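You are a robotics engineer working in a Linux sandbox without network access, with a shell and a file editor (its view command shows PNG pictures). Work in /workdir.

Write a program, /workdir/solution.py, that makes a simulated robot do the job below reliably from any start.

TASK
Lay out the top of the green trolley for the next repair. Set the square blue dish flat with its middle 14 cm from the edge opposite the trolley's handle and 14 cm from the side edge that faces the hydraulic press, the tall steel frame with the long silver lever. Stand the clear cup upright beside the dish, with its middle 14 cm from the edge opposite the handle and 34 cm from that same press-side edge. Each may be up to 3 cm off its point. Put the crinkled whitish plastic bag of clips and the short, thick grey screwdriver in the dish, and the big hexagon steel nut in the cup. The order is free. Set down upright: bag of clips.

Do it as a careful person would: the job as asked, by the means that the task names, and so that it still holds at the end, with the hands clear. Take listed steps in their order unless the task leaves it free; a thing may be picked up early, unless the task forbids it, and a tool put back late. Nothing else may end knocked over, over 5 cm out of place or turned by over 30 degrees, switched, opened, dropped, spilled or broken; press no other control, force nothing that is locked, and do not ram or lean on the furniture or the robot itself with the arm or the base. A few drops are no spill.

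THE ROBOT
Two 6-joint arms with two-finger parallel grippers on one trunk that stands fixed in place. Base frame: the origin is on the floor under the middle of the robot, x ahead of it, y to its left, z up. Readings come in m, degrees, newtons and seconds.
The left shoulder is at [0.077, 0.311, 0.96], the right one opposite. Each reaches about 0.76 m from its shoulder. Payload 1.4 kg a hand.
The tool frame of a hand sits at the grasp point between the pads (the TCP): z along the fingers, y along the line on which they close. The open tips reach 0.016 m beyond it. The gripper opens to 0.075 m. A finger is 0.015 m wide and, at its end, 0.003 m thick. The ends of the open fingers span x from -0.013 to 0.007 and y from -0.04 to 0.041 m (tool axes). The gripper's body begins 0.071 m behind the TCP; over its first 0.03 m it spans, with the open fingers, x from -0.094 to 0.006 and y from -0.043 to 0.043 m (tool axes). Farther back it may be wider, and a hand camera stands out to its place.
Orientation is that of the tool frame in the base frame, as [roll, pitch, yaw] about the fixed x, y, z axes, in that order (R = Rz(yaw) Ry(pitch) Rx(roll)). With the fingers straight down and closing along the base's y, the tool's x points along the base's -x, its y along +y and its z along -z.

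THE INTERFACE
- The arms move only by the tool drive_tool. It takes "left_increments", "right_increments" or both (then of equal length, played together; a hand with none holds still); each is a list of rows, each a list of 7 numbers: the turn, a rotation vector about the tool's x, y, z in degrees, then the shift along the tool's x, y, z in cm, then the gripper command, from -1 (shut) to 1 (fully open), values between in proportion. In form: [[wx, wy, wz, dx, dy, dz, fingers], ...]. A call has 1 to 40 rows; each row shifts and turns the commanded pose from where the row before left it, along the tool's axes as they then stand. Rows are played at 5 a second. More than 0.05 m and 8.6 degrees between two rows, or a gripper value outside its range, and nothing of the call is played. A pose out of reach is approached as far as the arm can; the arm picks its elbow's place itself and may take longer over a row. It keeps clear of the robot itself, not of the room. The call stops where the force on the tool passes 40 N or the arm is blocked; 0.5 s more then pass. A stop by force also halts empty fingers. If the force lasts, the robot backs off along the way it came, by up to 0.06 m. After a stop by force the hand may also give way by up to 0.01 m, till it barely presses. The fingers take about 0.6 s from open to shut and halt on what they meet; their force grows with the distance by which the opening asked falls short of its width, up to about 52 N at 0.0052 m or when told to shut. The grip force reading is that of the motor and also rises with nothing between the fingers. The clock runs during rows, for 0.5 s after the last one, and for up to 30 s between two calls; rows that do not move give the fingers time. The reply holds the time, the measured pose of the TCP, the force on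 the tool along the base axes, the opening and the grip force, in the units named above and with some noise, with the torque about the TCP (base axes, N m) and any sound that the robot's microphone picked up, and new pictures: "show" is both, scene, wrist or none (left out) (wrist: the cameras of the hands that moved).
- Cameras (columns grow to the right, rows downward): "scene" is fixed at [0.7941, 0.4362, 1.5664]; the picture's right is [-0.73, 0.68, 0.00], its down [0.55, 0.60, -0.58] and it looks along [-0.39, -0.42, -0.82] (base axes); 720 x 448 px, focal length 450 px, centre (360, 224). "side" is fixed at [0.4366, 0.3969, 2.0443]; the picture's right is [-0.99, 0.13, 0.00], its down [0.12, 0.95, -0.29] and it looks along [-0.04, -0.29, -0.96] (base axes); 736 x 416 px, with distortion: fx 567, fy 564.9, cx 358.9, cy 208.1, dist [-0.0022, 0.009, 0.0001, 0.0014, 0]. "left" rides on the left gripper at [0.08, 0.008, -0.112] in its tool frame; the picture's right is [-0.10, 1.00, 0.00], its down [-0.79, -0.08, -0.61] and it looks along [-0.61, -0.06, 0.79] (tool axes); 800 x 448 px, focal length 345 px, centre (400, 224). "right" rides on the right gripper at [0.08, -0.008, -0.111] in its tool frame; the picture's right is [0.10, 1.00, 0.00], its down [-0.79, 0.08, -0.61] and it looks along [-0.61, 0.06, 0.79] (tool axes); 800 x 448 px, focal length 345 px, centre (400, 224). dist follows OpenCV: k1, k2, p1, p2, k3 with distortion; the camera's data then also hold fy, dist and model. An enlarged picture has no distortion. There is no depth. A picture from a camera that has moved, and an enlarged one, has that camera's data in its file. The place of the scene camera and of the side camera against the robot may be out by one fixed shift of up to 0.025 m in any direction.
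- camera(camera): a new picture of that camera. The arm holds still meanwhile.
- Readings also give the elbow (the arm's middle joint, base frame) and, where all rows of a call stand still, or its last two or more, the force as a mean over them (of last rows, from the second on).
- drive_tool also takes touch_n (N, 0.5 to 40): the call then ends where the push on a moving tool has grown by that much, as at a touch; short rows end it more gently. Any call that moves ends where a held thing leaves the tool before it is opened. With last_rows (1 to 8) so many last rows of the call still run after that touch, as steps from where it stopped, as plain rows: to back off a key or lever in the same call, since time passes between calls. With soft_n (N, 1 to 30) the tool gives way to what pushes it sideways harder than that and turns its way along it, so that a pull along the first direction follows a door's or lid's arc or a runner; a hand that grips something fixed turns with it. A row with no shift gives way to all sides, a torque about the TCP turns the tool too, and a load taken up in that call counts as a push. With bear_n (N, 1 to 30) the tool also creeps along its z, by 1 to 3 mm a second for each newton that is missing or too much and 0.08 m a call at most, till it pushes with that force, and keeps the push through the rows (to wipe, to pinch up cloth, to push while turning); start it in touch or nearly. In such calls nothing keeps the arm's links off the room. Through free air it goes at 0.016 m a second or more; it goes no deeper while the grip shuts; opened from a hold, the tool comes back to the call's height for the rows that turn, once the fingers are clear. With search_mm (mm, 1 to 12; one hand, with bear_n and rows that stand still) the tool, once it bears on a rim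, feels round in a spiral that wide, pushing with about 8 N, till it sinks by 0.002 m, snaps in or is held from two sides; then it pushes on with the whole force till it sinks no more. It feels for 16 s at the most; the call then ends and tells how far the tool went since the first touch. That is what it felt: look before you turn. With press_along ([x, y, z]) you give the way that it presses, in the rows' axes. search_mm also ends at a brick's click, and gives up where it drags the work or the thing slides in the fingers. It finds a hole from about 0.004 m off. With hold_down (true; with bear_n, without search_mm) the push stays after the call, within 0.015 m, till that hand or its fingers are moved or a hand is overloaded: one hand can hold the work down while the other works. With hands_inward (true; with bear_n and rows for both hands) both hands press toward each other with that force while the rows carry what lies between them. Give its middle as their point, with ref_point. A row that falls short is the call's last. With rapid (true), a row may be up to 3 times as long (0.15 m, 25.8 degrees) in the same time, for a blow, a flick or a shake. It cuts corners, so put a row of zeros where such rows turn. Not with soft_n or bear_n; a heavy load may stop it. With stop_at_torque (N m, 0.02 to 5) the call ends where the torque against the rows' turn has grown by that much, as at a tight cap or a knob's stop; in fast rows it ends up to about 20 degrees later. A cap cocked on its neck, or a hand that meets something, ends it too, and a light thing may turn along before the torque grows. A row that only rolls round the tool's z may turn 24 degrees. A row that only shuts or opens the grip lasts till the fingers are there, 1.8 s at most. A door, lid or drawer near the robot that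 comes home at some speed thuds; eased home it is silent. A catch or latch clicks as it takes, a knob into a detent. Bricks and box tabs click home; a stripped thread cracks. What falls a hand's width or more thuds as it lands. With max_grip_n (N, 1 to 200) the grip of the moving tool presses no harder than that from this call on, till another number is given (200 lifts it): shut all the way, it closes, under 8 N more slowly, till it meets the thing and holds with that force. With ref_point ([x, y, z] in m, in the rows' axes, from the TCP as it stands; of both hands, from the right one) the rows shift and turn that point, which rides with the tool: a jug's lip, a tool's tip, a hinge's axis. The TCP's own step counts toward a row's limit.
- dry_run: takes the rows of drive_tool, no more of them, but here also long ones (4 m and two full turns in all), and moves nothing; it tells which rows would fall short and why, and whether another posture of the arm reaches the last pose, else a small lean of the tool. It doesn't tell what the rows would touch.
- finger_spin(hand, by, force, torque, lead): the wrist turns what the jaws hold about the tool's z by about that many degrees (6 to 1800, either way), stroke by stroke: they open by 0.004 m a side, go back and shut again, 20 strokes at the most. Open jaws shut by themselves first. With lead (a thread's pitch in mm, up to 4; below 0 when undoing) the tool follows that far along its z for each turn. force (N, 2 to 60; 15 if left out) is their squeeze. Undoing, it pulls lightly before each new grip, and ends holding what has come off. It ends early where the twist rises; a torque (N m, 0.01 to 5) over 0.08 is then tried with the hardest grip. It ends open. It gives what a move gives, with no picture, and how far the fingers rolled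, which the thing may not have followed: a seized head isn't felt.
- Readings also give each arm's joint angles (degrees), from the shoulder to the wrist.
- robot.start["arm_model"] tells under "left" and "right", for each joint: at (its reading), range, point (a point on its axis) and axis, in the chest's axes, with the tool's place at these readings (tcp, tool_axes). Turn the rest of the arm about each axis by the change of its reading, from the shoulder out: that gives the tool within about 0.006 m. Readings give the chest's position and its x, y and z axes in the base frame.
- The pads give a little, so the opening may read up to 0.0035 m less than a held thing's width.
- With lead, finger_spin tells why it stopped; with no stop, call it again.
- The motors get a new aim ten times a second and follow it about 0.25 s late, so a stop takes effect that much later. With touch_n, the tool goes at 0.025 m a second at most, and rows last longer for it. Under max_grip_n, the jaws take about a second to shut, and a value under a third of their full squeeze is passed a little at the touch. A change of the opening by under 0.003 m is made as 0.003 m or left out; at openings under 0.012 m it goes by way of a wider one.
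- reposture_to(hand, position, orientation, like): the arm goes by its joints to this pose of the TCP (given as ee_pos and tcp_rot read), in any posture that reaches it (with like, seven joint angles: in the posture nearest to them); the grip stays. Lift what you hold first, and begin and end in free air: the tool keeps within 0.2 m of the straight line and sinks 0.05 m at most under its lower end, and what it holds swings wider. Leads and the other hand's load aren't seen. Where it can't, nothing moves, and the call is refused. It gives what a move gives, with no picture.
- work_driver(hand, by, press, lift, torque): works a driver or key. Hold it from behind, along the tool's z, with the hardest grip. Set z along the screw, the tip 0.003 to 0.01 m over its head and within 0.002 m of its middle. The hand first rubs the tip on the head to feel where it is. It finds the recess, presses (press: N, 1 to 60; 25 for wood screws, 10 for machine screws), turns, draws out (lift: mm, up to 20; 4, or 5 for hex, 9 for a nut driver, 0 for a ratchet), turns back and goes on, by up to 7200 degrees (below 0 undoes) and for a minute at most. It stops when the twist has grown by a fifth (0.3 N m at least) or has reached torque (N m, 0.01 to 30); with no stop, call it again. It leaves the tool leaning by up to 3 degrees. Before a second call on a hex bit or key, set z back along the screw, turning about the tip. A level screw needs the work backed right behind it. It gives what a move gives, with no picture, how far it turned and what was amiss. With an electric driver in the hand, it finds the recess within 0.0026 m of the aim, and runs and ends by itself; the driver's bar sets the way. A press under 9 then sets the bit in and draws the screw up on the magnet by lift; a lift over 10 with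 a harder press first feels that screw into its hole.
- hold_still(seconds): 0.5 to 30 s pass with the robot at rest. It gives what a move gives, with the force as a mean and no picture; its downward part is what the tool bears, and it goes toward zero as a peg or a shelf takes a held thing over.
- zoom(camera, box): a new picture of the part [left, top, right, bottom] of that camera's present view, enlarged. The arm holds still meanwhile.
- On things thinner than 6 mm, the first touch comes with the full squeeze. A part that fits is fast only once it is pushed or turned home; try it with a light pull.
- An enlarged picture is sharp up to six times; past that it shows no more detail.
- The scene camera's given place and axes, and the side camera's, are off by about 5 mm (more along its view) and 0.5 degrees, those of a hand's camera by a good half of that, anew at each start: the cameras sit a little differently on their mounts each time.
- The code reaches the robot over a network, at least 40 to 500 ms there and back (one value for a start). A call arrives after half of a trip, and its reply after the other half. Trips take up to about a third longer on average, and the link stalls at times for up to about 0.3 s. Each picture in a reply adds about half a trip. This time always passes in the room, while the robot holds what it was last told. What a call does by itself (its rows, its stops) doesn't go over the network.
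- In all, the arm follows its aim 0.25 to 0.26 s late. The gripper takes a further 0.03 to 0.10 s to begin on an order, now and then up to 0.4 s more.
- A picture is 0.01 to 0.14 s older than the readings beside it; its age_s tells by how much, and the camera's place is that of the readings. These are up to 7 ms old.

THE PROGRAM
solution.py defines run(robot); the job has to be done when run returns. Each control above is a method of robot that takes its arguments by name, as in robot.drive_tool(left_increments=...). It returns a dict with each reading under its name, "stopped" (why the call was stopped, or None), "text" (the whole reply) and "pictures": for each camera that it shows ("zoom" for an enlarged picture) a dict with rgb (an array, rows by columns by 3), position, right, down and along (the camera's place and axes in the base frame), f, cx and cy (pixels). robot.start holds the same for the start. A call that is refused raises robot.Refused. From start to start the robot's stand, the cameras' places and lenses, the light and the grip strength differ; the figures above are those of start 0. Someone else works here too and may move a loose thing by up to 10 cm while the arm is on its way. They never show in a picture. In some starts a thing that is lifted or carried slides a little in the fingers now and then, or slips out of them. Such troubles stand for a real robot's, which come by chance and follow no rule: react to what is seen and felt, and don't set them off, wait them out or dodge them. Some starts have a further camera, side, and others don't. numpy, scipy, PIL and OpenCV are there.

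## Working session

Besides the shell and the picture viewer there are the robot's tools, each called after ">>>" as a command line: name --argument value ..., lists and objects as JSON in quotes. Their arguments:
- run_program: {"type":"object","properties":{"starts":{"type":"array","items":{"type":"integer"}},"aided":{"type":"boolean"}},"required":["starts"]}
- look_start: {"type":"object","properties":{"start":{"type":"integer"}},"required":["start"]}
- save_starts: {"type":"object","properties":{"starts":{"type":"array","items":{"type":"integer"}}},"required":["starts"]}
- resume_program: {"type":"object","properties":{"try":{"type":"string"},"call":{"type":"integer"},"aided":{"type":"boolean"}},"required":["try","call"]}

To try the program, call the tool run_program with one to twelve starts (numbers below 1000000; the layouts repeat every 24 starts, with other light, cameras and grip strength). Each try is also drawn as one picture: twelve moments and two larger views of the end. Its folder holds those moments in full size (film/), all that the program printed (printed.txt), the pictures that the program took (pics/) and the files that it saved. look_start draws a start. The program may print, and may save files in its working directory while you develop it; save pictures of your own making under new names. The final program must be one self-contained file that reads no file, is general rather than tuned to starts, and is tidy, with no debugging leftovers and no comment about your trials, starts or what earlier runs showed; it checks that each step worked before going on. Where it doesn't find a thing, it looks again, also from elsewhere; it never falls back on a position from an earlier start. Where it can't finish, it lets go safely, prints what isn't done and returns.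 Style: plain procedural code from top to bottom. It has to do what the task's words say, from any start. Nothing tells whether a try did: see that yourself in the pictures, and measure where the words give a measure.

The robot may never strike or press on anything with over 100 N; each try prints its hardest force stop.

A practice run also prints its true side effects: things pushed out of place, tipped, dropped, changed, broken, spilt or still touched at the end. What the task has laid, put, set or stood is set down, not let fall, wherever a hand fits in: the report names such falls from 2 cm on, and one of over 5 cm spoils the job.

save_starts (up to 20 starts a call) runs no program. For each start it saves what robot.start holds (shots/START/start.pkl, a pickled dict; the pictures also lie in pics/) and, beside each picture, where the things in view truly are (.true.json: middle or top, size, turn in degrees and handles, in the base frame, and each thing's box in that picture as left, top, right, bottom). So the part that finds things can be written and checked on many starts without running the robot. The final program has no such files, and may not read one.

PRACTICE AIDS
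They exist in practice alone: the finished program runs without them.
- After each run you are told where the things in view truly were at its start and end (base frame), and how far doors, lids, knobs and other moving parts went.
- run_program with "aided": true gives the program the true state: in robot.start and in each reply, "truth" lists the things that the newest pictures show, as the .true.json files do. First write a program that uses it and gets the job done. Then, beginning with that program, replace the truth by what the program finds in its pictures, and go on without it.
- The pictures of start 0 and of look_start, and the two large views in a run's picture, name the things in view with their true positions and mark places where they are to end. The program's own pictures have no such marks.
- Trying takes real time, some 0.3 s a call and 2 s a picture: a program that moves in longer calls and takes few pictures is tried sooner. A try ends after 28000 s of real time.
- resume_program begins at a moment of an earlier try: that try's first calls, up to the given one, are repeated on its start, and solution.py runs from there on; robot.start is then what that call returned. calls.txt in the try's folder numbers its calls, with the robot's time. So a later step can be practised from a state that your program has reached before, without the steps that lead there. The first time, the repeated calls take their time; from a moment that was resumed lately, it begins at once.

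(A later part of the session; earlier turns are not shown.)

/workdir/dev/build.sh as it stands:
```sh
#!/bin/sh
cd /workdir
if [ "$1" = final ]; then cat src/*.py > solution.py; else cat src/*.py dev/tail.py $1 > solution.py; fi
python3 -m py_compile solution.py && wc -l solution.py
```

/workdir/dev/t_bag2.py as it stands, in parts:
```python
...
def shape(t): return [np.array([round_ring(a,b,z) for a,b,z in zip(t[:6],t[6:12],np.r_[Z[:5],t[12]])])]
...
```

View /workdir/runs/015_start106/film.png

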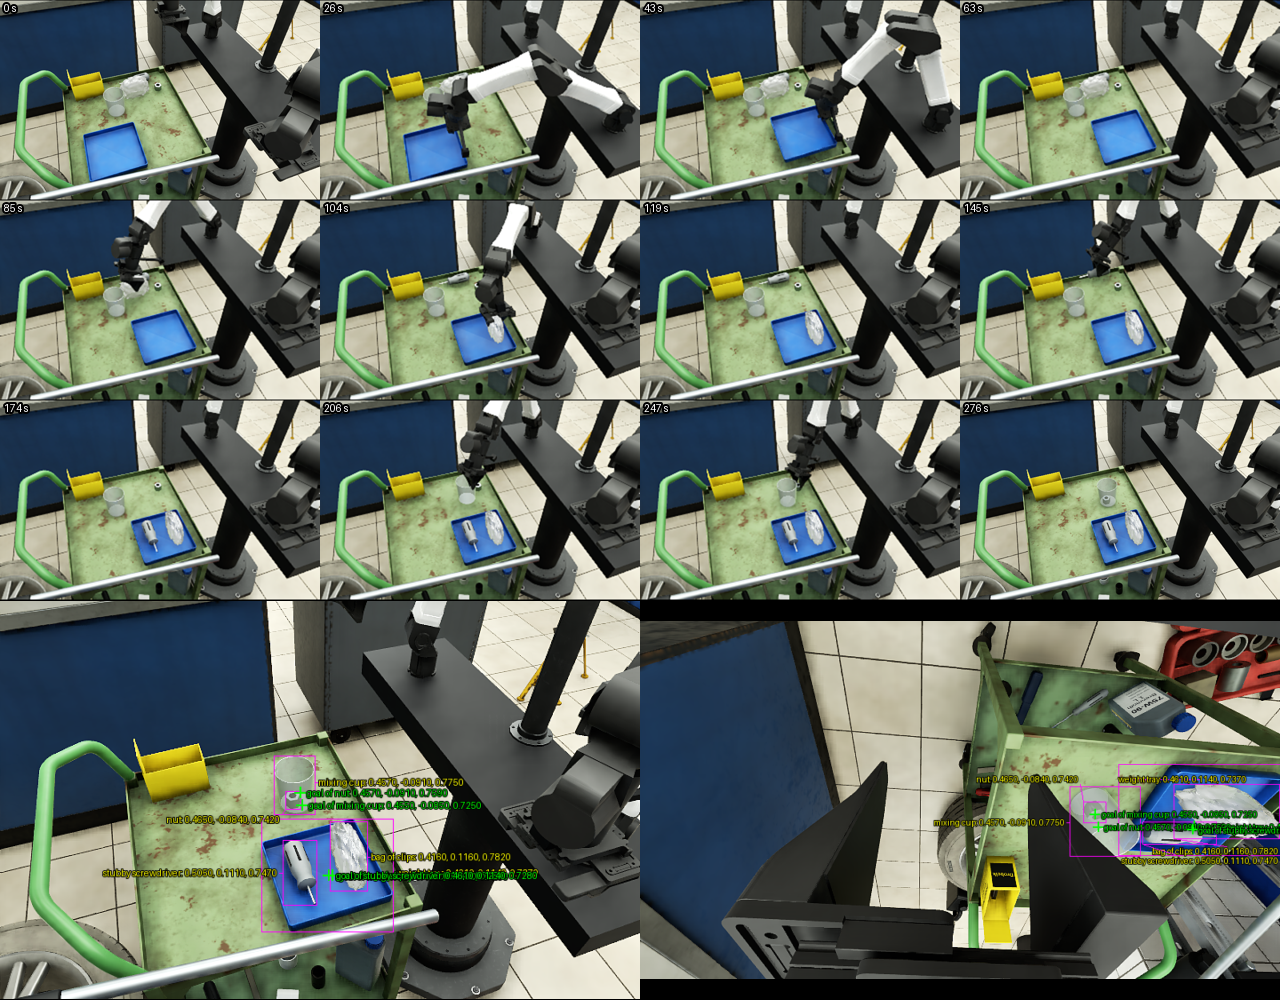

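View /workdir/runs/014_start101/film.png

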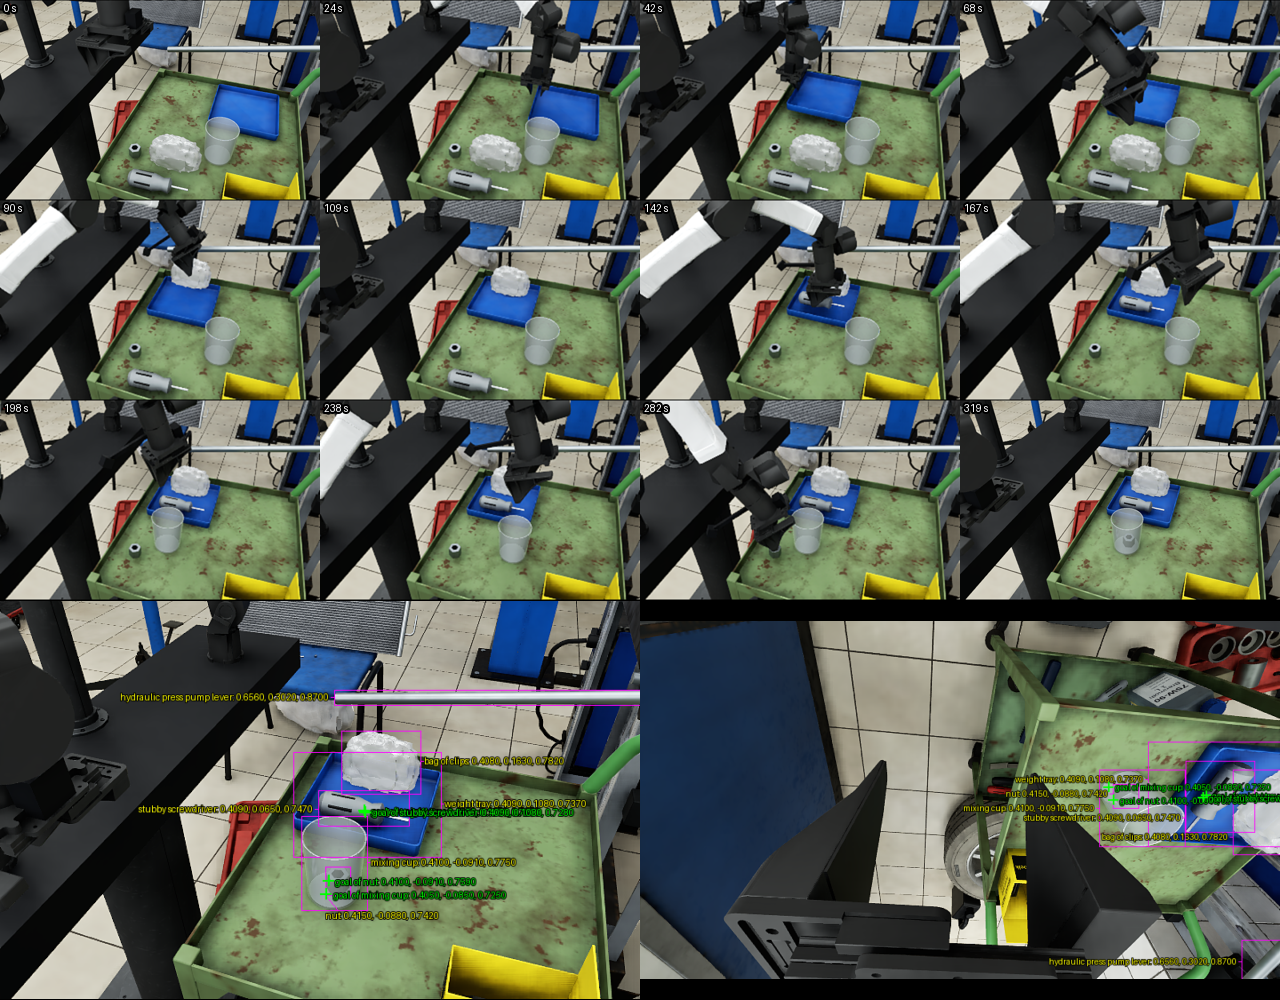

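```bash
cd /workdir && ls runs/014_start101/pics | grep png | tr '\n' ' '; echo; awk '{printf "%s:%s:%s ", $1,$2,substr($4,1,1)}' runs/014_start101/calls.txt | cut -c1300-; echo; ls runs/014_start104/pics | grep png | tr '\n' ' '; cat runs/014_start101/pics/$(ls runs/014_start101/pics | grep json | tail -1)
```

```text
000_left.png 000_right.png 000_scene.png 000_side.png 001_zoom.png 002_zoom.png 006_left.png 007_right.png 008_zoom.png 009_zoom.png 012_left.png 013_zoom.png 014_zoom.png 016_left.png 018_zoom.png 019_zoom.png 022_left.png 031_left.png 032_zoom.png 033_zoom.png 046_left.png 047_right.png 048_zoom.png 049_zoom.png 052_right.png 053_zoom.png 054_zoom.png 056_right.png 057_zoom.png 058_zoom.png 062_right.png 069_right.png 070_zoom.png 071_zoom.png 085_left.png 086_right.png 087_zoom.png 088_zoom.png 091_right.png 092_zoom.png 093_zoom.png 095_right.png 096_zoom.png 097_zoom.png 101_right.png 106_right.png 107_zoom.png 108_zoom.png 120_left.png 121_right.png 123_zoom.png 124_zoom.png 127_right.png 128_zoom.png 129_zoom.png 131_right.png 132_zoom.png 133_zoom.png 139_right.png 145_right.png 146_zoom.png 147_zoom.png 157_left.png 158_right.png 159_zoom.png 160_zoom.png 163_right.png 164_zoom.png 165_zoom.png 167_right.png 168_zoom.png 169_zoom.png 174_left.png 175_right.png 176_zoom.png 177_zoom.png 179_right.png 180_zoom.png 181_zoom.png 184_right.png 185_zoom.png 186_zoom.png 189_right.png 195_right.png 196_zoom.png 197_zoom.png 207_left.png 208_right.png 209_zoom.png 210_zoom.png 212_right.png 213_zoom.png 214_zoom.png 217_right.png 218_zoom.png 219_zoom.png 222_right.png 227_right.png 229_zoom.png 230_zoom.png 243_left.png 244_right.png 245_zoom.png 246_zoom.png 
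190.3:d 125:191.5:d 126:192.6:d 127:193.4:d 128:194.8:d 129:196.5:d 130:198.1:d 131:201.9:d 132:202.7:d 133:203.7:d 134:204.0:z 135:204.1:z 136:211.7:d 137:212.4:d 138:212.7:z 139:212.9:z 140:216.3:d 141:217.1:d 142:217.3:z 143:217.5:z 144:220.1:d 145:222.1:d 146:225.6:d 147:226.4:d 148:227.4:d 149:227.7:z 150:227.8:z 151:236.3:d 152:237.1:d 153:237.4:z 154:237.5:z 155:240.1:d 156:240.8:d 157:241.1:z 158:241.2:z 159:243.0:d 160:245.0:d 161:245.8:d 162:246.9:d 163:249.8:d 164:251.2:d 165:253.1:d 166:253.9:d 167:254.2:z 168:254.3:z 169:256.5:d 170:257.6:d 171:258.6:d 172:259.4:d 173:260.7:d 174:262.5:d 175:264.1:d 176:268.0:d 177:268.8:d 178:269.8:d 179:270.0:z 180:270.1:z 181:277.6:d 182:278.4:d 183:278.7:z 184:278.8:z 185:282.2:d 186:283.0:d 187:283.2:z 188:283.4:z 189:285.2:d 190:286.6:d 191:287.4:d 192:288.5:d 193:290.5:d 194:294.4:d 195:296.6:d 196:297.4:d 197:297.6:z 198:297.7:z 199:299.7:d 200:302.4:d 201:303.5:d 202:304.9:d 203:306.0:d 204:307.0:d 205:307.7:d 206:309.1:d 207:310.9:d 208:312.7:d 209:316.4:d 210:317.2:d 211:318.2:d 212:318.5:z 213:318.6:z 

000_left.png 000_right.png 000_scene.png 000_side.png 001_zoom.png 002_zoom.png 006_left.png 007_right.png 008_zoom.png 010_zoom.png 013_left.png 014_zoom.png 015_zoom.png 018_left.png 019_zoom.png 020_zoom.png 026_left.png 027_right.png 028_zoom.png 029_zoom.png 032_left.png 033_zoom.png 034_zoom.png 037_left.png 038_zoom.png 039_zoom.png 043_left.png 050_left.png 052_zoom.png 053_zoom.png 067_left.png 069_right.png 070_zoom.png 071_zoom.png 074_right.png 075_zoom.png 076_zoom.png 078_right.png 079_zoom.png 081_zoom.png 085_right.png 091_right.png 092_zoom.png 094_zoom.png 108_left.png 109_right.png 111_zoom.png 112_zoom.png 115_right.png 116_zoom.png 117_zoom.png 119_right.png 120_zoom.png 121_zoom.png 125_right.png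 134_left.png 135_right.png 137_zoom.png 138_zoom.png 140_right.png 141_zoom.png 142_zoom.png 145_right.png 146_zoom.png 147_zoom.png 150_right.png 169_left.png 170_right.png 171_zoom.png 172_zoom.png 174_right.png 175_zoom.png 176_zoom.png 179_right.png 180_zoom.png 181_zoom.png 185_right.png 191_right.png 192_zoom.png 193_zoom.png 206_left.png 207_right.png 208_zoom.png 209_zoom.png 212_right.png 213_zoom.png 214_zoom.png 216_right.png 217_zoom.png 218_zoom.png 221_right.png 229_right.png 230_zoom.png 231_zoom.png 242_left.png 243_right.png 244_zoom.png 245_zoom.png 247_right.png 248_zoom.png 249_zoom.png 252_right.png 253_zoom.png 254_zoom.png 258_right.png 264_right.png 266_zoom.png 267_zoom.png 280_left.png 281_right.png 282_zoom.png 283_zoom.png {"position": [0.6343, 0.3072, 1.657], "right": [-0.8316, 0.5553, 0.0], "down": [0.5094, 0.7629, -0.3981], "along": [-0.2211, -0.3311, -0.9173], "f": 499.9, "cx": 404.6, "cy": 153.2, "age_s": 0.027}
```

```bash
cd /workdir && cat > dev/sheet.py <<'E'
import sys,cv2,numpy as np,glob
d=sys.argv[1]; ids=sys.argv[3:]; ims=[]
for i in ids:
    f=glob.glob(f'{d}/pics/{int(i):03d}_*.png')[0]; im=cv2.imread(f)
    s=min(400/im.shape[1],300/im.shape[0]); im=cv2.resize(im,None,fx=s,fy=s,interpolation=cv2.INTER_AREA)
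    c=np.zeros((300,400,3),np.uint8); c[:im.shape[0],:im.shape[1]]=im
    cv2.putText(c,f.split('/')[-1],(4,16),0,0.55,(0,255,255),2); ims.append(c)
while len(ims)%4: ims.append(ims[0]*0)
cv2.imwrite(sys.argv[2],np.vstack([np.hstack(ims[i:i+4]) for i in range(0,len(ims),4)]))
E
python3 dev/sheet.py runs/014_start101 dev/m1.png 159 164 168 176 160 165 169 177 163 167 175 209
python3 dev/sheet.py runs/014_start104 dev/m2.png 8 14 19 28 111 120 125 137 146 150 171 185 112 138 172 192
```

```text
(no output)
```

View /workdir/dev/m1.png

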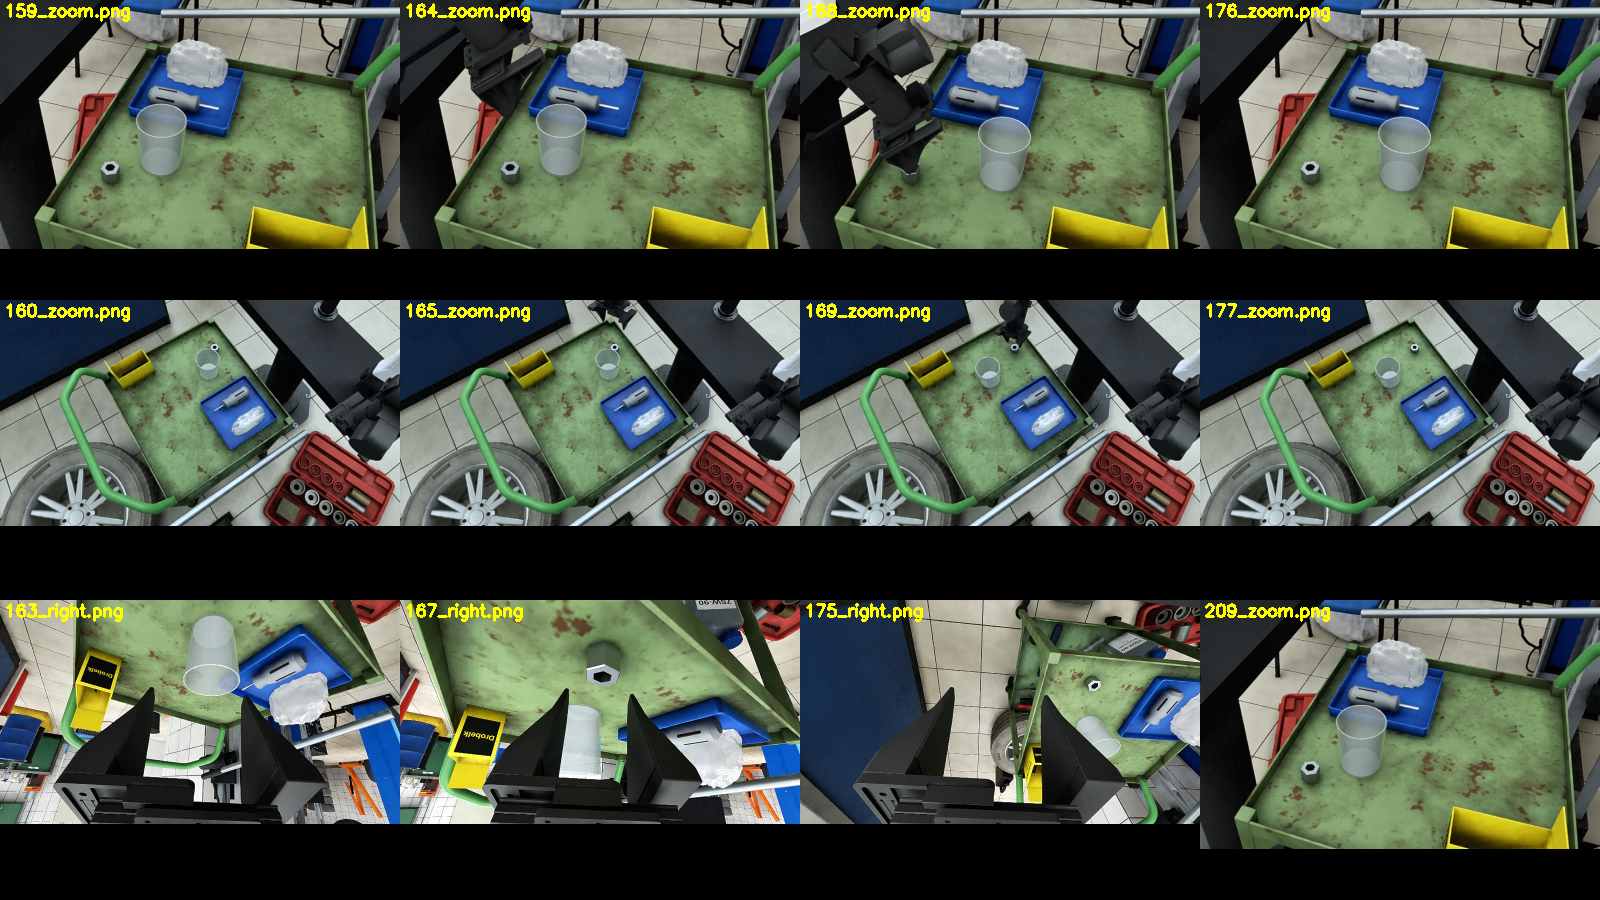

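View /workdir/dev/m2.png

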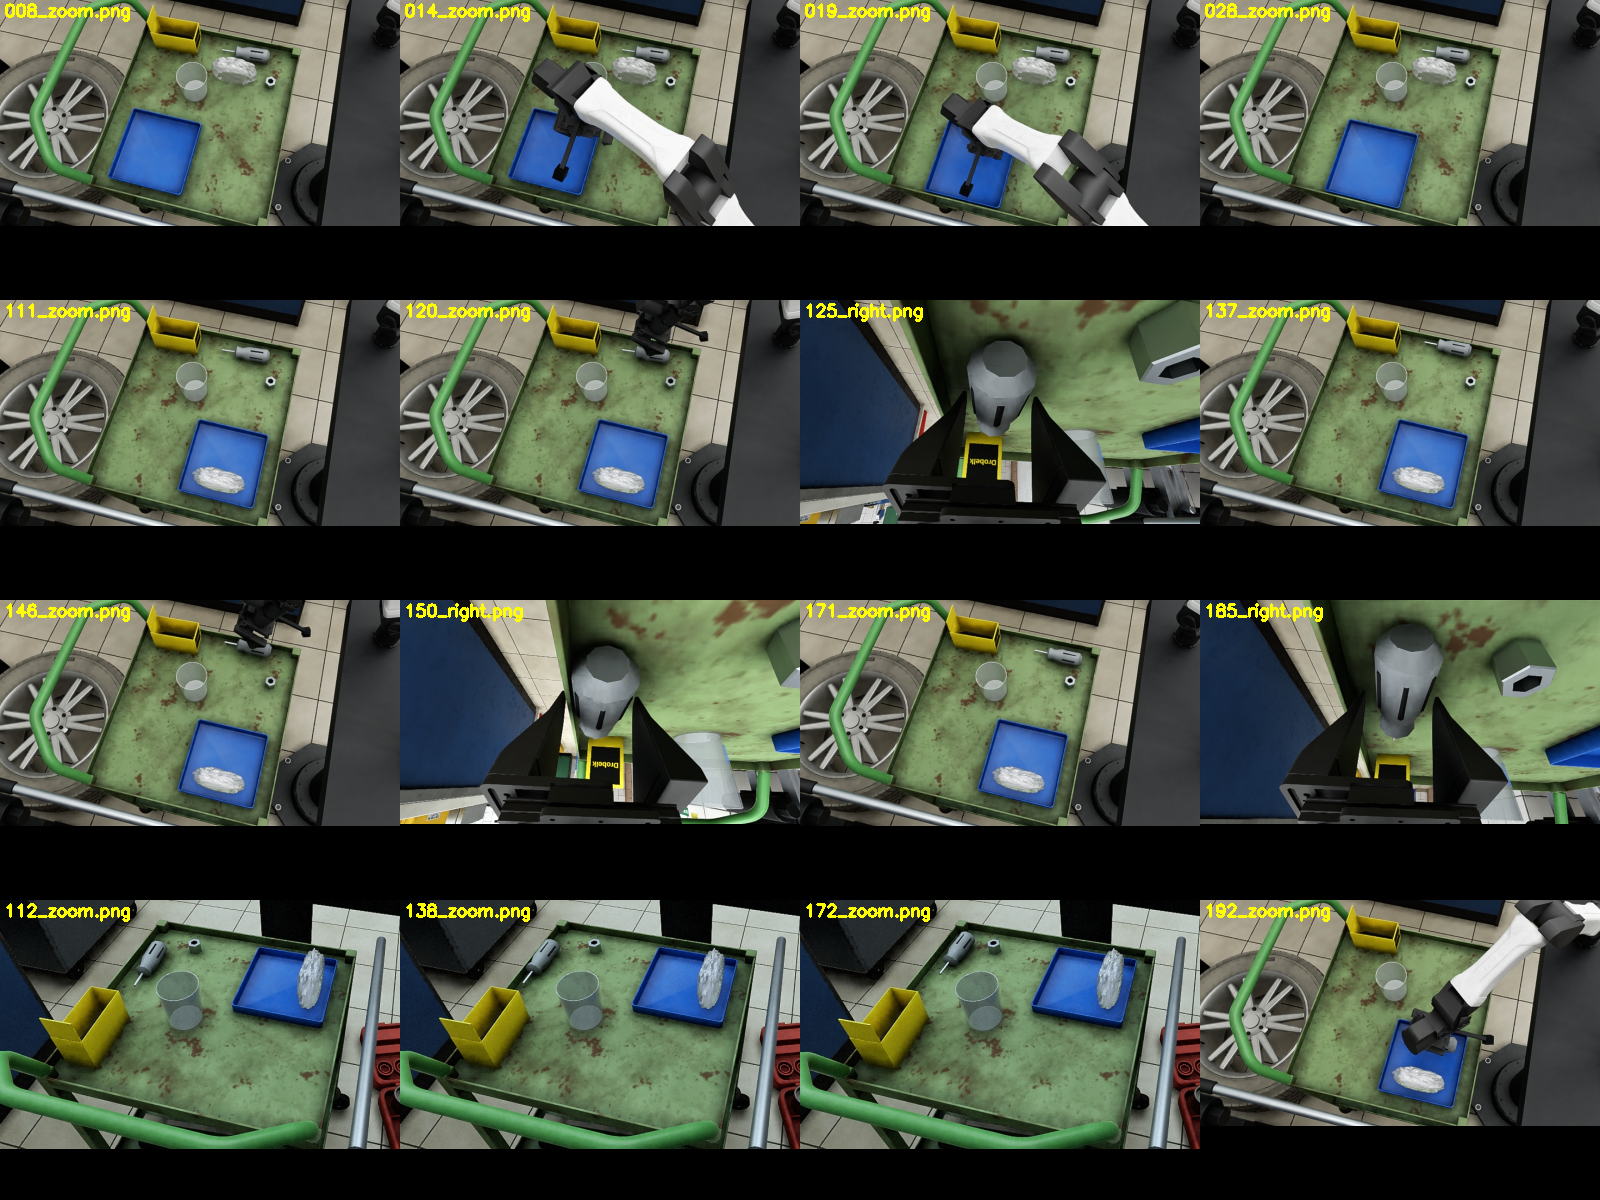

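```bash
cd /workdir && sh dev/build.sh && cat dev/tr.sh
```

```text
1447 solution.py
#!/bin/sh
# short form of a trace
grep -E 'PLAN|!!|MOVED|fingers 0 |truth|Error|Traceback|filled|None|NONE' /workdir/runs/$1/trace.txt | cut -c1-${2:-190} | sed 's/  */ /g'
```

>>> run_program --starts '[104,110]' --aided true

```text
start 104: the program ran to its end; ended at 330 s after 195 calls; force stops 0; side effects: none; picture: runs/016_start104/film.png
truly, at the start (base frame, m): weight tray middle [0.6, 0.12, 0.737], turned 0.0 degrees; tool trolley top tray top [0.515, -0.015, 0.725], turned 0.0 degrees; bag of clips middle [0.449, -0.151, 0.778], turned 90.0 degrees; weight tray top [0.6, 0.12, 0.728], turned 0.0 degrees; mixing cup middle [0.55, -0.08, 0.775], turned 0.0 degrees; nut middle [0.34, -0.15, 0.738], turned 0.0 degrees; stubby screwdriver middle [0.432, -0.228, 0.743], turned 4.0 degrees; hydraulic press pump lever middle [0.656, 0.302, 0.87], turned to -0.0 degrees (shut 0.0, open 20.0)
truly, at the end (base frame, m): weight tray middle [0.412, 0.11, 0.737], turned 0.0 degrees; tool trolley top tray top [0.515, -0.015, 0.725], turned 0.0 degrees; bag of clips middle [0.413, 0.16, 0.782], turned 88.0 degrees; weight tray top [0.412, 0.11, 0.728], turned 0.0 degrees; mixing cup middle [0.411, -0.089, 0.775], turned -3.0 degrees; nut middle [0.421, -0.084, 0.742], turned 0.0 degrees; stubby screwdriver middle [0.41, 0.068, 0.747], turned 0.0 degrees; hydraulic press pump lever middle [0.656, 0.302, 0.87], turned to -0.0 degrees (shut 0.0, open 20.0)
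truly, parts that move: hydraulic press pump lever turns from 0 (shut) to 20 (open) degrees: -0 at the start, -0 to -0 on the way, -0 at the end; hydraulic press release knob turns from 0 (shut) to 90 (open) degrees: 0 at the start, 0 to 0 on the way, 0 at the end
calls 196 real 579

start 110: the program ran to its end; ended at 369 s after 177 calls; force stops 0; side effects: none; picture: runs/016_start110/film.png
truly, at the start (base frame, m): weight tray middle [0.65, 0.12, 0.737], turned 0.0 degrees; tool trolley top tray top [0.565, -0.015, 0.725], turned 0.0 degrees; bag of clips middle [0.499, -0.151, 0.778], turned 90.0 degrees; weight tray top [0.65, 0.12, 0.728], turned 0.0 degrees; mixing cup middle [0.6, -0.08, 0.775], turned 0.0 degrees; nut middle [0.39, -0.15, 0.738], turned 0.0 degrees; stubby screwdriver middle [0.482, -0.228, 0.743], turned 4.0 degrees
truly, at the end (base frame, m): weight tray middle [0.465, 0.109, 0.737], turned -1.0 degrees; tool trolley top tray top [0.565, -0.015, 0.725], turned 0.0 degrees; bag of clips middle [0.466, 0.159, 0.782], turned 88.0 degrees; weight tray top [0.465, 0.109, 0.728], turned -1.0 degrees; mixing cup middle [0.459, -0.088, 0.775], turned -4.0 degrees; nut middle [0.465, -0.083, 0.742], turned 0.0 degrees; stubby screwdriver middle [0.464, 0.06, 0.747], turned 0.0 degrees
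truly, parts that move: hydraulic press pump lever turns from 0 (shut) to 20 (open) degrees: -0 at the start, -0 to -0 on the way, -0 at the end; hydraulic press release knob turns from 0 (shut) to 90 (open) degrees: 0 at the start, 0 to 0 on the way, 0 at the end
calls 178 real 635
```

>>> save_starts --starts '[104]'

```text
shots/104: start.pkl, pics/000_scene.true.json, pics/000_right.true.json, pics/000_left.true.json, pics/000_side.true.json
```

```bash
cd /workdir && cat dev/x_tip.py dev/x_tip2.py; cat dev/t_sim2.py | head -60; cat dev/load.py
```

```text
def _tip_nut(bench, heading, where):
    """dev: lays the nut on its side"""
    robot = bench["robot"]
    plan = plan_move(bench, "nut", grid([where[0]], [where[1]], [0], np.arange(0, 360, 30)), np.zeros(12))
    arm = plan["arm"]
    hold = take(bench, plan)
    if hold is None:
        return False
    p = hand_pose(arm); h, lean, _ = attitude(arm, p)
    drive(robot, arm, [raised(p, 0.13)], 0.012)
    ax = yawed(heading) @ turn([0, lean + 58, 0]) @ FINGERS_DOWN
    drive(robot, arm, [frame([*where, 0.17], ax)], 0.018)
    drive(robot, arm, [frame([*where, 0.075], ax)], 0.01)
    set_fingers(robot, arm, 0.06)
    drive(robot, arm, [frame([*where, 0.2], ax)], 0.02)
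    park(robot, arm)
    return True
def _run(robot, _survey=survey, state={}):
    global survey
    def first(bench):
        _survey(bench)
        if not state:
            state['x'] = 1
            r = np.random.default_rng(int(abs(robot.start['left_contact_force'][0]) * 1000 + abs(robot.start['left_ee_pos'][0]) * 1e5))
            _tip_nut(bench, r.uniform(-20, 50), (r.uniform(-0.19, -0.15), r.uniform(-0.08, -0.03)))
            _survey(bench)
    survey = first
    _run0(robot)
exec(open('dev/t_sim.py').read().split("if __name__")[0])
# nut somewhere near its start, upright or lying, with the rest done
for seed in range(int(sys.argv[1]),int(sys.argv[2])):
    rng=np.random.default_rng(seed); b,c=bench_of(seed%3); T=b['things']
    T['dish']['place']=np.array([-0.1055,0.1255,0,0]); T['cup']['place']=np.array([-0.1055,-0.0745,0,0]); T['bag']['place']=np.array([-0.1055,0.1755,0.003,0]); T['screwdriver']['place']=np.array([-0.1055,0.075,0.003,0])
    shape=('nut','lying nut')[seed//3%2]; room=map_room(b,['nut'])
    while 1:
        p=np.r_[np.array([-0.175,-0.135])+rng.uniform(-0.1,0.1,2),0,rng.uniform(0,180)*(shape!='nut')]
        if (np.abs(p[:2])<TOP_HALF).all() and np.linalg.norm(p[:2]-T['cup']['place'][:2])>0.05 and clearance(room,thing_points(shape),frame_at(p)[None])[0]>-0.001: break
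    T['nut']={'shape':shape,'seen':True,'place':p}; t0=time.time()
    seq,left=play_out(b,False); print(seed,shape,p,' '.join(seq),'LEFT %s'%left if left else '','%.0fs'%(time.time()-t0),flush=True)
import pickle,time,sys,glob,os,json
PARTS=sorted(glob.glob('/workdir/src/*.py'))
exec(compile(''.join(open(p).read() for p in PARTS),'/workdir/dev/_all.py','exec'))
open('/workdir/dev/_all.py','w').write(''.join(open(p).read() for p in PARTS))
np.set_printoptions(precision=3,suppress=True,linewidth=220)
NM={'dish':'weight tray','cup':'mixing cup','bag':'bag of clips','screwdriver':'stubby screwdriver','nut':'nut','carton':'open carton'}
def overlay(v,things):
    im=np.zeros((448,800,3),np.uint8); r=v['rgb'].astype(np.uint8).copy(); r[v['hidden']]//=2; im[:r.shape[0],:r.shape[1]]=r
    for n,t in things.items():
        for P in thing_parts(t):
            u=project(v,P)
            if u.min()>-5000: cv2.polylines(im,[cv2.convexHull(np.int32(u*16))],True,(255,0,255) if t.get('seen',1) else (255,0,0),1,cv2.LINE_AA,4)
    return im
def unpack(r):
    r=dict(r); r['pictures']={c:{**p,'rgb':cv2.imdecode(p['rgb'],1)} for c,p in r['pictures'].items()}
    return r
class Replay:
    """gives back logged replies in order"""
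    Refused=RuntimeError
    def __init__(s,run):
        s.L=pickle.load(open(f'/workdir/runs/{run}/log.pkl','rb')); s.start=unpack(s.L[0][2]); s.i=0
    def __getattr__(s,name):
        def call(**k):
            s.i+=1; n,kk,r=s.L[s.i]
            assert n==name,(s.i,n,name)
            return unpack(r)
        return call
def views_of(run,upto=10**9):
    """all looks of a run: (call index, views, truth), re-placed with the present code"""
    rb=Replay(run); b=set_up(rb,rb.start); L=rb.L; out=[]
    while rb.i+1<len(L) and rb.i<upto:
        n,k,r=L[rb.i+1]
        if n=='drive_tool' and not k.get('show'):
            rb.i+=1
            for a in b['arms']:
                read(a,r); a['aim']=a['angles']
                if a['side']+'_increments' in k: a['fingers']=k[a['side']+'_increments'][-1][-1]
            continue
        j=rb.i+1; arms=[]
        while j<len(L) and L[j][0]=='drive_tool' and L[j][1].get('show'):
            arms+=[a for a in b['arms'] if a['side']+'_increments' in L[j][1]]; j+=1
        V=look(b,arms,j<len(L) and L[j][0]=='zoom')
        yield rb.i,b,V,L[rb.i][2].get('truth',[])
```

```bash
cd /workdir && python3 - <<'E'
import pickle,json,numpy as np
s=pickle.load(open('shots/104/start.pkl','rb'))
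m=json.loads(json.dumps(s['arm_model'],default=lambda a:np.asarray(a).tolist()))
open('dev/x_resume.py','w').write('''

_ARM = %r
_run1 = run
class _R:
    def __init__(s, robot, start): s._r, s.start, s.Refused = robot, start, robot.Refused
    def __getattr__(s, n): return getattr(s._r, n)
def run(robot):
    sight = {**robot.start, 'pictures': {}}
    for camera in ('left', 'right', 'side', 'scene'):
        reply = robot.camera(camera=camera)
        sight = {**sight, **reply, 'pictures': {**sight['pictures'], **reply['pictures']}}
    sight.setdefault('arm_model', _ARM)
    _run1(_R(robot, sight))
''' % m)
E
sh dev/build.sh dev/x_resume.py; tail -22 dev/tail.py; cat dev/t_sim.py
```

```text
1461 solution.py
        where = ((t['place'][:2] + _B['c0'][:2] - tr['centre'][:2]) * 1000).round().astype(int) if tr and 'c0' in _B else t['place'][:2]
        parts.append('%s%s%s%s' % (t['shape'][:3] + t['shape'][len(n):][:4], '' if t['seen'] else '?', str(where).replace(' ', ',').replace(',,', ',').replace('[,', '['), '/'.join('%d' % (100 * m) for m in t['marks'])))
    _say('locate', len(views), *parts, 'MOVED %s' % out if out else '')
def _plan(out, bench, name, *a, **k):
    if out is None: return _say('PLAN', name, None)
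    a = out['arm']; pick = frame_at(bench['things'][name]['place']) @ out['hold']; put = frame_at(out['goal']) @ out['hold']
    _say('PLAN', name, bench['things'][name]['place'], a['side'], 'pick', pick[:3, 3], attitude(a, pick)[:2].round(), 'put', put[:3, 3], attitude(a, put)[:2].round(), 'via', out['way'][1][:3, 3])
_place_hand_view = place_hand_view
def place_hand_view(bench, arm, view):
    before = hand_pose(arm); out = _place_hand_view(bench, arm, view); e = pose_gap(before, hand_pose(arm))
    _say('  hand view', arm['side'][0], out is not None, (e[:3] * 1000).round(1), e[3:].round(1), len(arm['tip shifts']))
    return out
_wrap('cup_is_filled', lambda out, *a: _say('cup filled', out)); _wrap('drive', _drive); _wrap('set_fingers', _fingers); _wrap('locate', _locate); _wrap('plan_move', _plan)
_run = _run0 = run
def run(robot):
    t0 = time.time()
    try:
        _run(_Spy(robot))
    except Exception:
        _say(traceback.format_exc()); print(traceback.format_exc()[-600:])
    pickle.dump(_LOG, open('log.pkl', 'wb'))
    print('calls', len(_LOG), 'real %.0f' % (time.time() - t0))
exec(open('dev/load.py').read())
def bench_of(n):
    s=pickle.load(open(f'shots/{n}/start.pkl','rb')); T=[json.load(open(f)) for f in glob.glob(f'shots/{n}/pics/*.true.json')]
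    T=[t for x in T for t in (x if isinstance(x,list) else x['things'])]; c=np.array([t for t in T if t['name']=='tool trolley top tray'][0]['top']); T={t['name']:t for t in T if 'centre' in t}
    T['open carton']={'centre':c+[0.13,-0.21,0],'yaw':2}
    base=np.linalg.inv(frame_at([c[0],c[1],0.725,0]))
    things={k:{'shape':k,'seen':True,'place':np.r_[np.array(T[v]['centre'][:2])-c[:2],0,T[v]['yaw']-90*(k=='bag')]} for k,v in NM.items()}
    return {'things':things,'arms':[{**make_arm(s,h,base),'mount':frame(np.array([0.08,0,-0.112]),np.eye(3))} for h in('left','right')],'misses':[],'cleared for':None,'press side':1},c
def show(b,p):
    n=p['name']; pick=frame_at(b['things'][n]['place'])@p['hold']; put=frame_at(p['goal'])@p['hold']; a=p['arm']; sh=b['things'][n]['shape']
    room=map_room(b,[n])
    print('  %-12s'%n,a['side'][0],'%.3f'%p['worth'],'pick',pick[:3,3],attitude(a,pick)[:2].round(),'put',p['goal'],attitude(a,put)[:2].round(),'via',p['way'][1][:3,3],'room',clearance(room,hand_points(GRIPS[sh]['take']),pick[None]),clearance(room,hand_points(GRIPS[sh]['free']),put[None]),'reach',reach_margin(a,np.array([pick,put])).round())
    if n=='nut': print('     deep',deep_in_cup(p['goal'],p['hold'],0.037))
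def shove(b,name,rng):
    t=b['things'][name]; old=t['place'].copy(); inside=contents(b,name); room=map_room(b,[name]+inside)
    for _ in range(200):
        ang=rng.uniform(0,6.28); d=rng.uniform(0.02,0.1); new=old+[d*np.cos(ang),d*np.sin(ang),0,rng.uniform(-35,35)]
        if (np.abs(new[:2])<TOP_HALF).all() and clearance(room,thing_points(name),frame_at(new)[None])[0]>0.004 and (name=='dish' or rest_height(new[None],b['things'])[0]==old[2]):
            for k in inside: p=b['things'][k]['place']; b['things'][k]['place']=np.r_[posed(p[None,:3],frame_at(new)@np.linalg.inv(frame_at(old)))[0],p[3]+new[3]-old[3]]
            t['place']=new; return
def play_out(b,verbose,event=None):
    seq=[]
    for k in range(14):
        p=plan_next(b)
        if event and p and (event[0]==p['name'] or event[2]==k): shove(b,event[0],event[1]); seq.append('<%s %s>'%(event[0],b['things'][event[0]]['place'].round(3))); event=None; p=plan_next(b)
        if p is None: break
        if verbose: show(b,p)
        n=p['name']; old=b['things'][n]['place']; new=p['goal']*[1,1,n!='nut',1]
        for c in contents(b,n): q=b['things'][c]['place']; b['things'][c]['place']=np.r_[posed(q[None,:3],frame_at(new)@np.linalg.inv(frame_at(old)))[0],q[3]+new[3]-old[3]]
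        b['things'][n]['place']=new; seq.append(n[:3]+':'+p['arm']['side'][0]+'%d'%(1000*(p['way'][1]@np.linalg.inv(p['hold']))[2,3]))
    return seq,[n for n in ORDER if not is_done(b,n)]
if __name__=='__main__':
  if len(sys.argv)==1:
    for n in (0,1,2):
        b,c=bench_of(n); t0=time.time(); print(n,c); print(play_out(b,True),'%.0fs'%(time.time()-t0))
  else:
    for seed in range(int(sys.argv[1]),int(sys.argv[2])):
        rng=np.random.default_rng(seed); b,c=bench_of(seed%3); seq,left=play_out(b,len(sys.argv)>3,(ORDER[seed//3%5],rng,rng.integers(0,8)))
        print(seed,' '.join(seq),'LEFT %s'%left if left else '',flush=True)
```

>>> resume_program --try "runs/014_start104" --call 111 --aided true

```text
start 104: the program ran to its end; ended at 411 s after 130 calls; force stops 0; side effects: none; picture: runs/018_start104/film.png
truly, at the start (base frame, m): weight tray middle [0.6, 0.12, 0.737], turned 0.0 degrees; tool trolley top tray top [0.515, -0.015, 0.725], turned 0.0 degrees; bag of clips middle [0.449, -0.151, 0.778], turned 90.0 degrees; weight tray top [0.6, 0.12, 0.728], turned 0.0 degrees; mixing cup middle [0.55, -0.08, 0.775], turned 0.0 degrees; nut middle [0.34, -0.15, 0.738], turned 0.0 degrees; stubby screwdriver middle [0.432, -0.228, 0.743], turned 4.0 degrees; hydraulic press pump lever middle [0.656, 0.302, 0.87], turned to -0.0 degrees (shut 0.0, open 20.0)
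truly, at the end (base frame, m): weight tray middle [0.412, 0.111, 0.737], turned 0.0 degrees; tool trolley top tray top [0.513, -0.014, 0.725], turned 0.0 degrees; bag of clips middle [0.413, 0.164, 0.782], turned 88.0 degrees; weight tray top [0.412, 0.111, 0.728], turned 0.0 degrees; mixing cup middle [0.404, -0.086, 0.775], turned -1.0 degrees; nut middle [0.408, -0.082, 0.742], turned -6.0 degrees; stubby screwdriver middle [0.405, 0.063, 0.747], turned 1.0 degrees; hydraulic press pump lever middle [0.656, 0.302, 0.87], turned to -0.0 degrees (shut 0.0, open 20.0)
truly, parts that move: hydraulic press pump lever turns from 0 (shut) to 20 (open) degrees: -0 at the start, -0 to -0 on the way, -0 at the end; hydraulic press release knob turns from 0 (shut) to 90 (open) degrees: 0 at the start, 0 to 0 on the way, 0 at the end
calls 127 real 356
```

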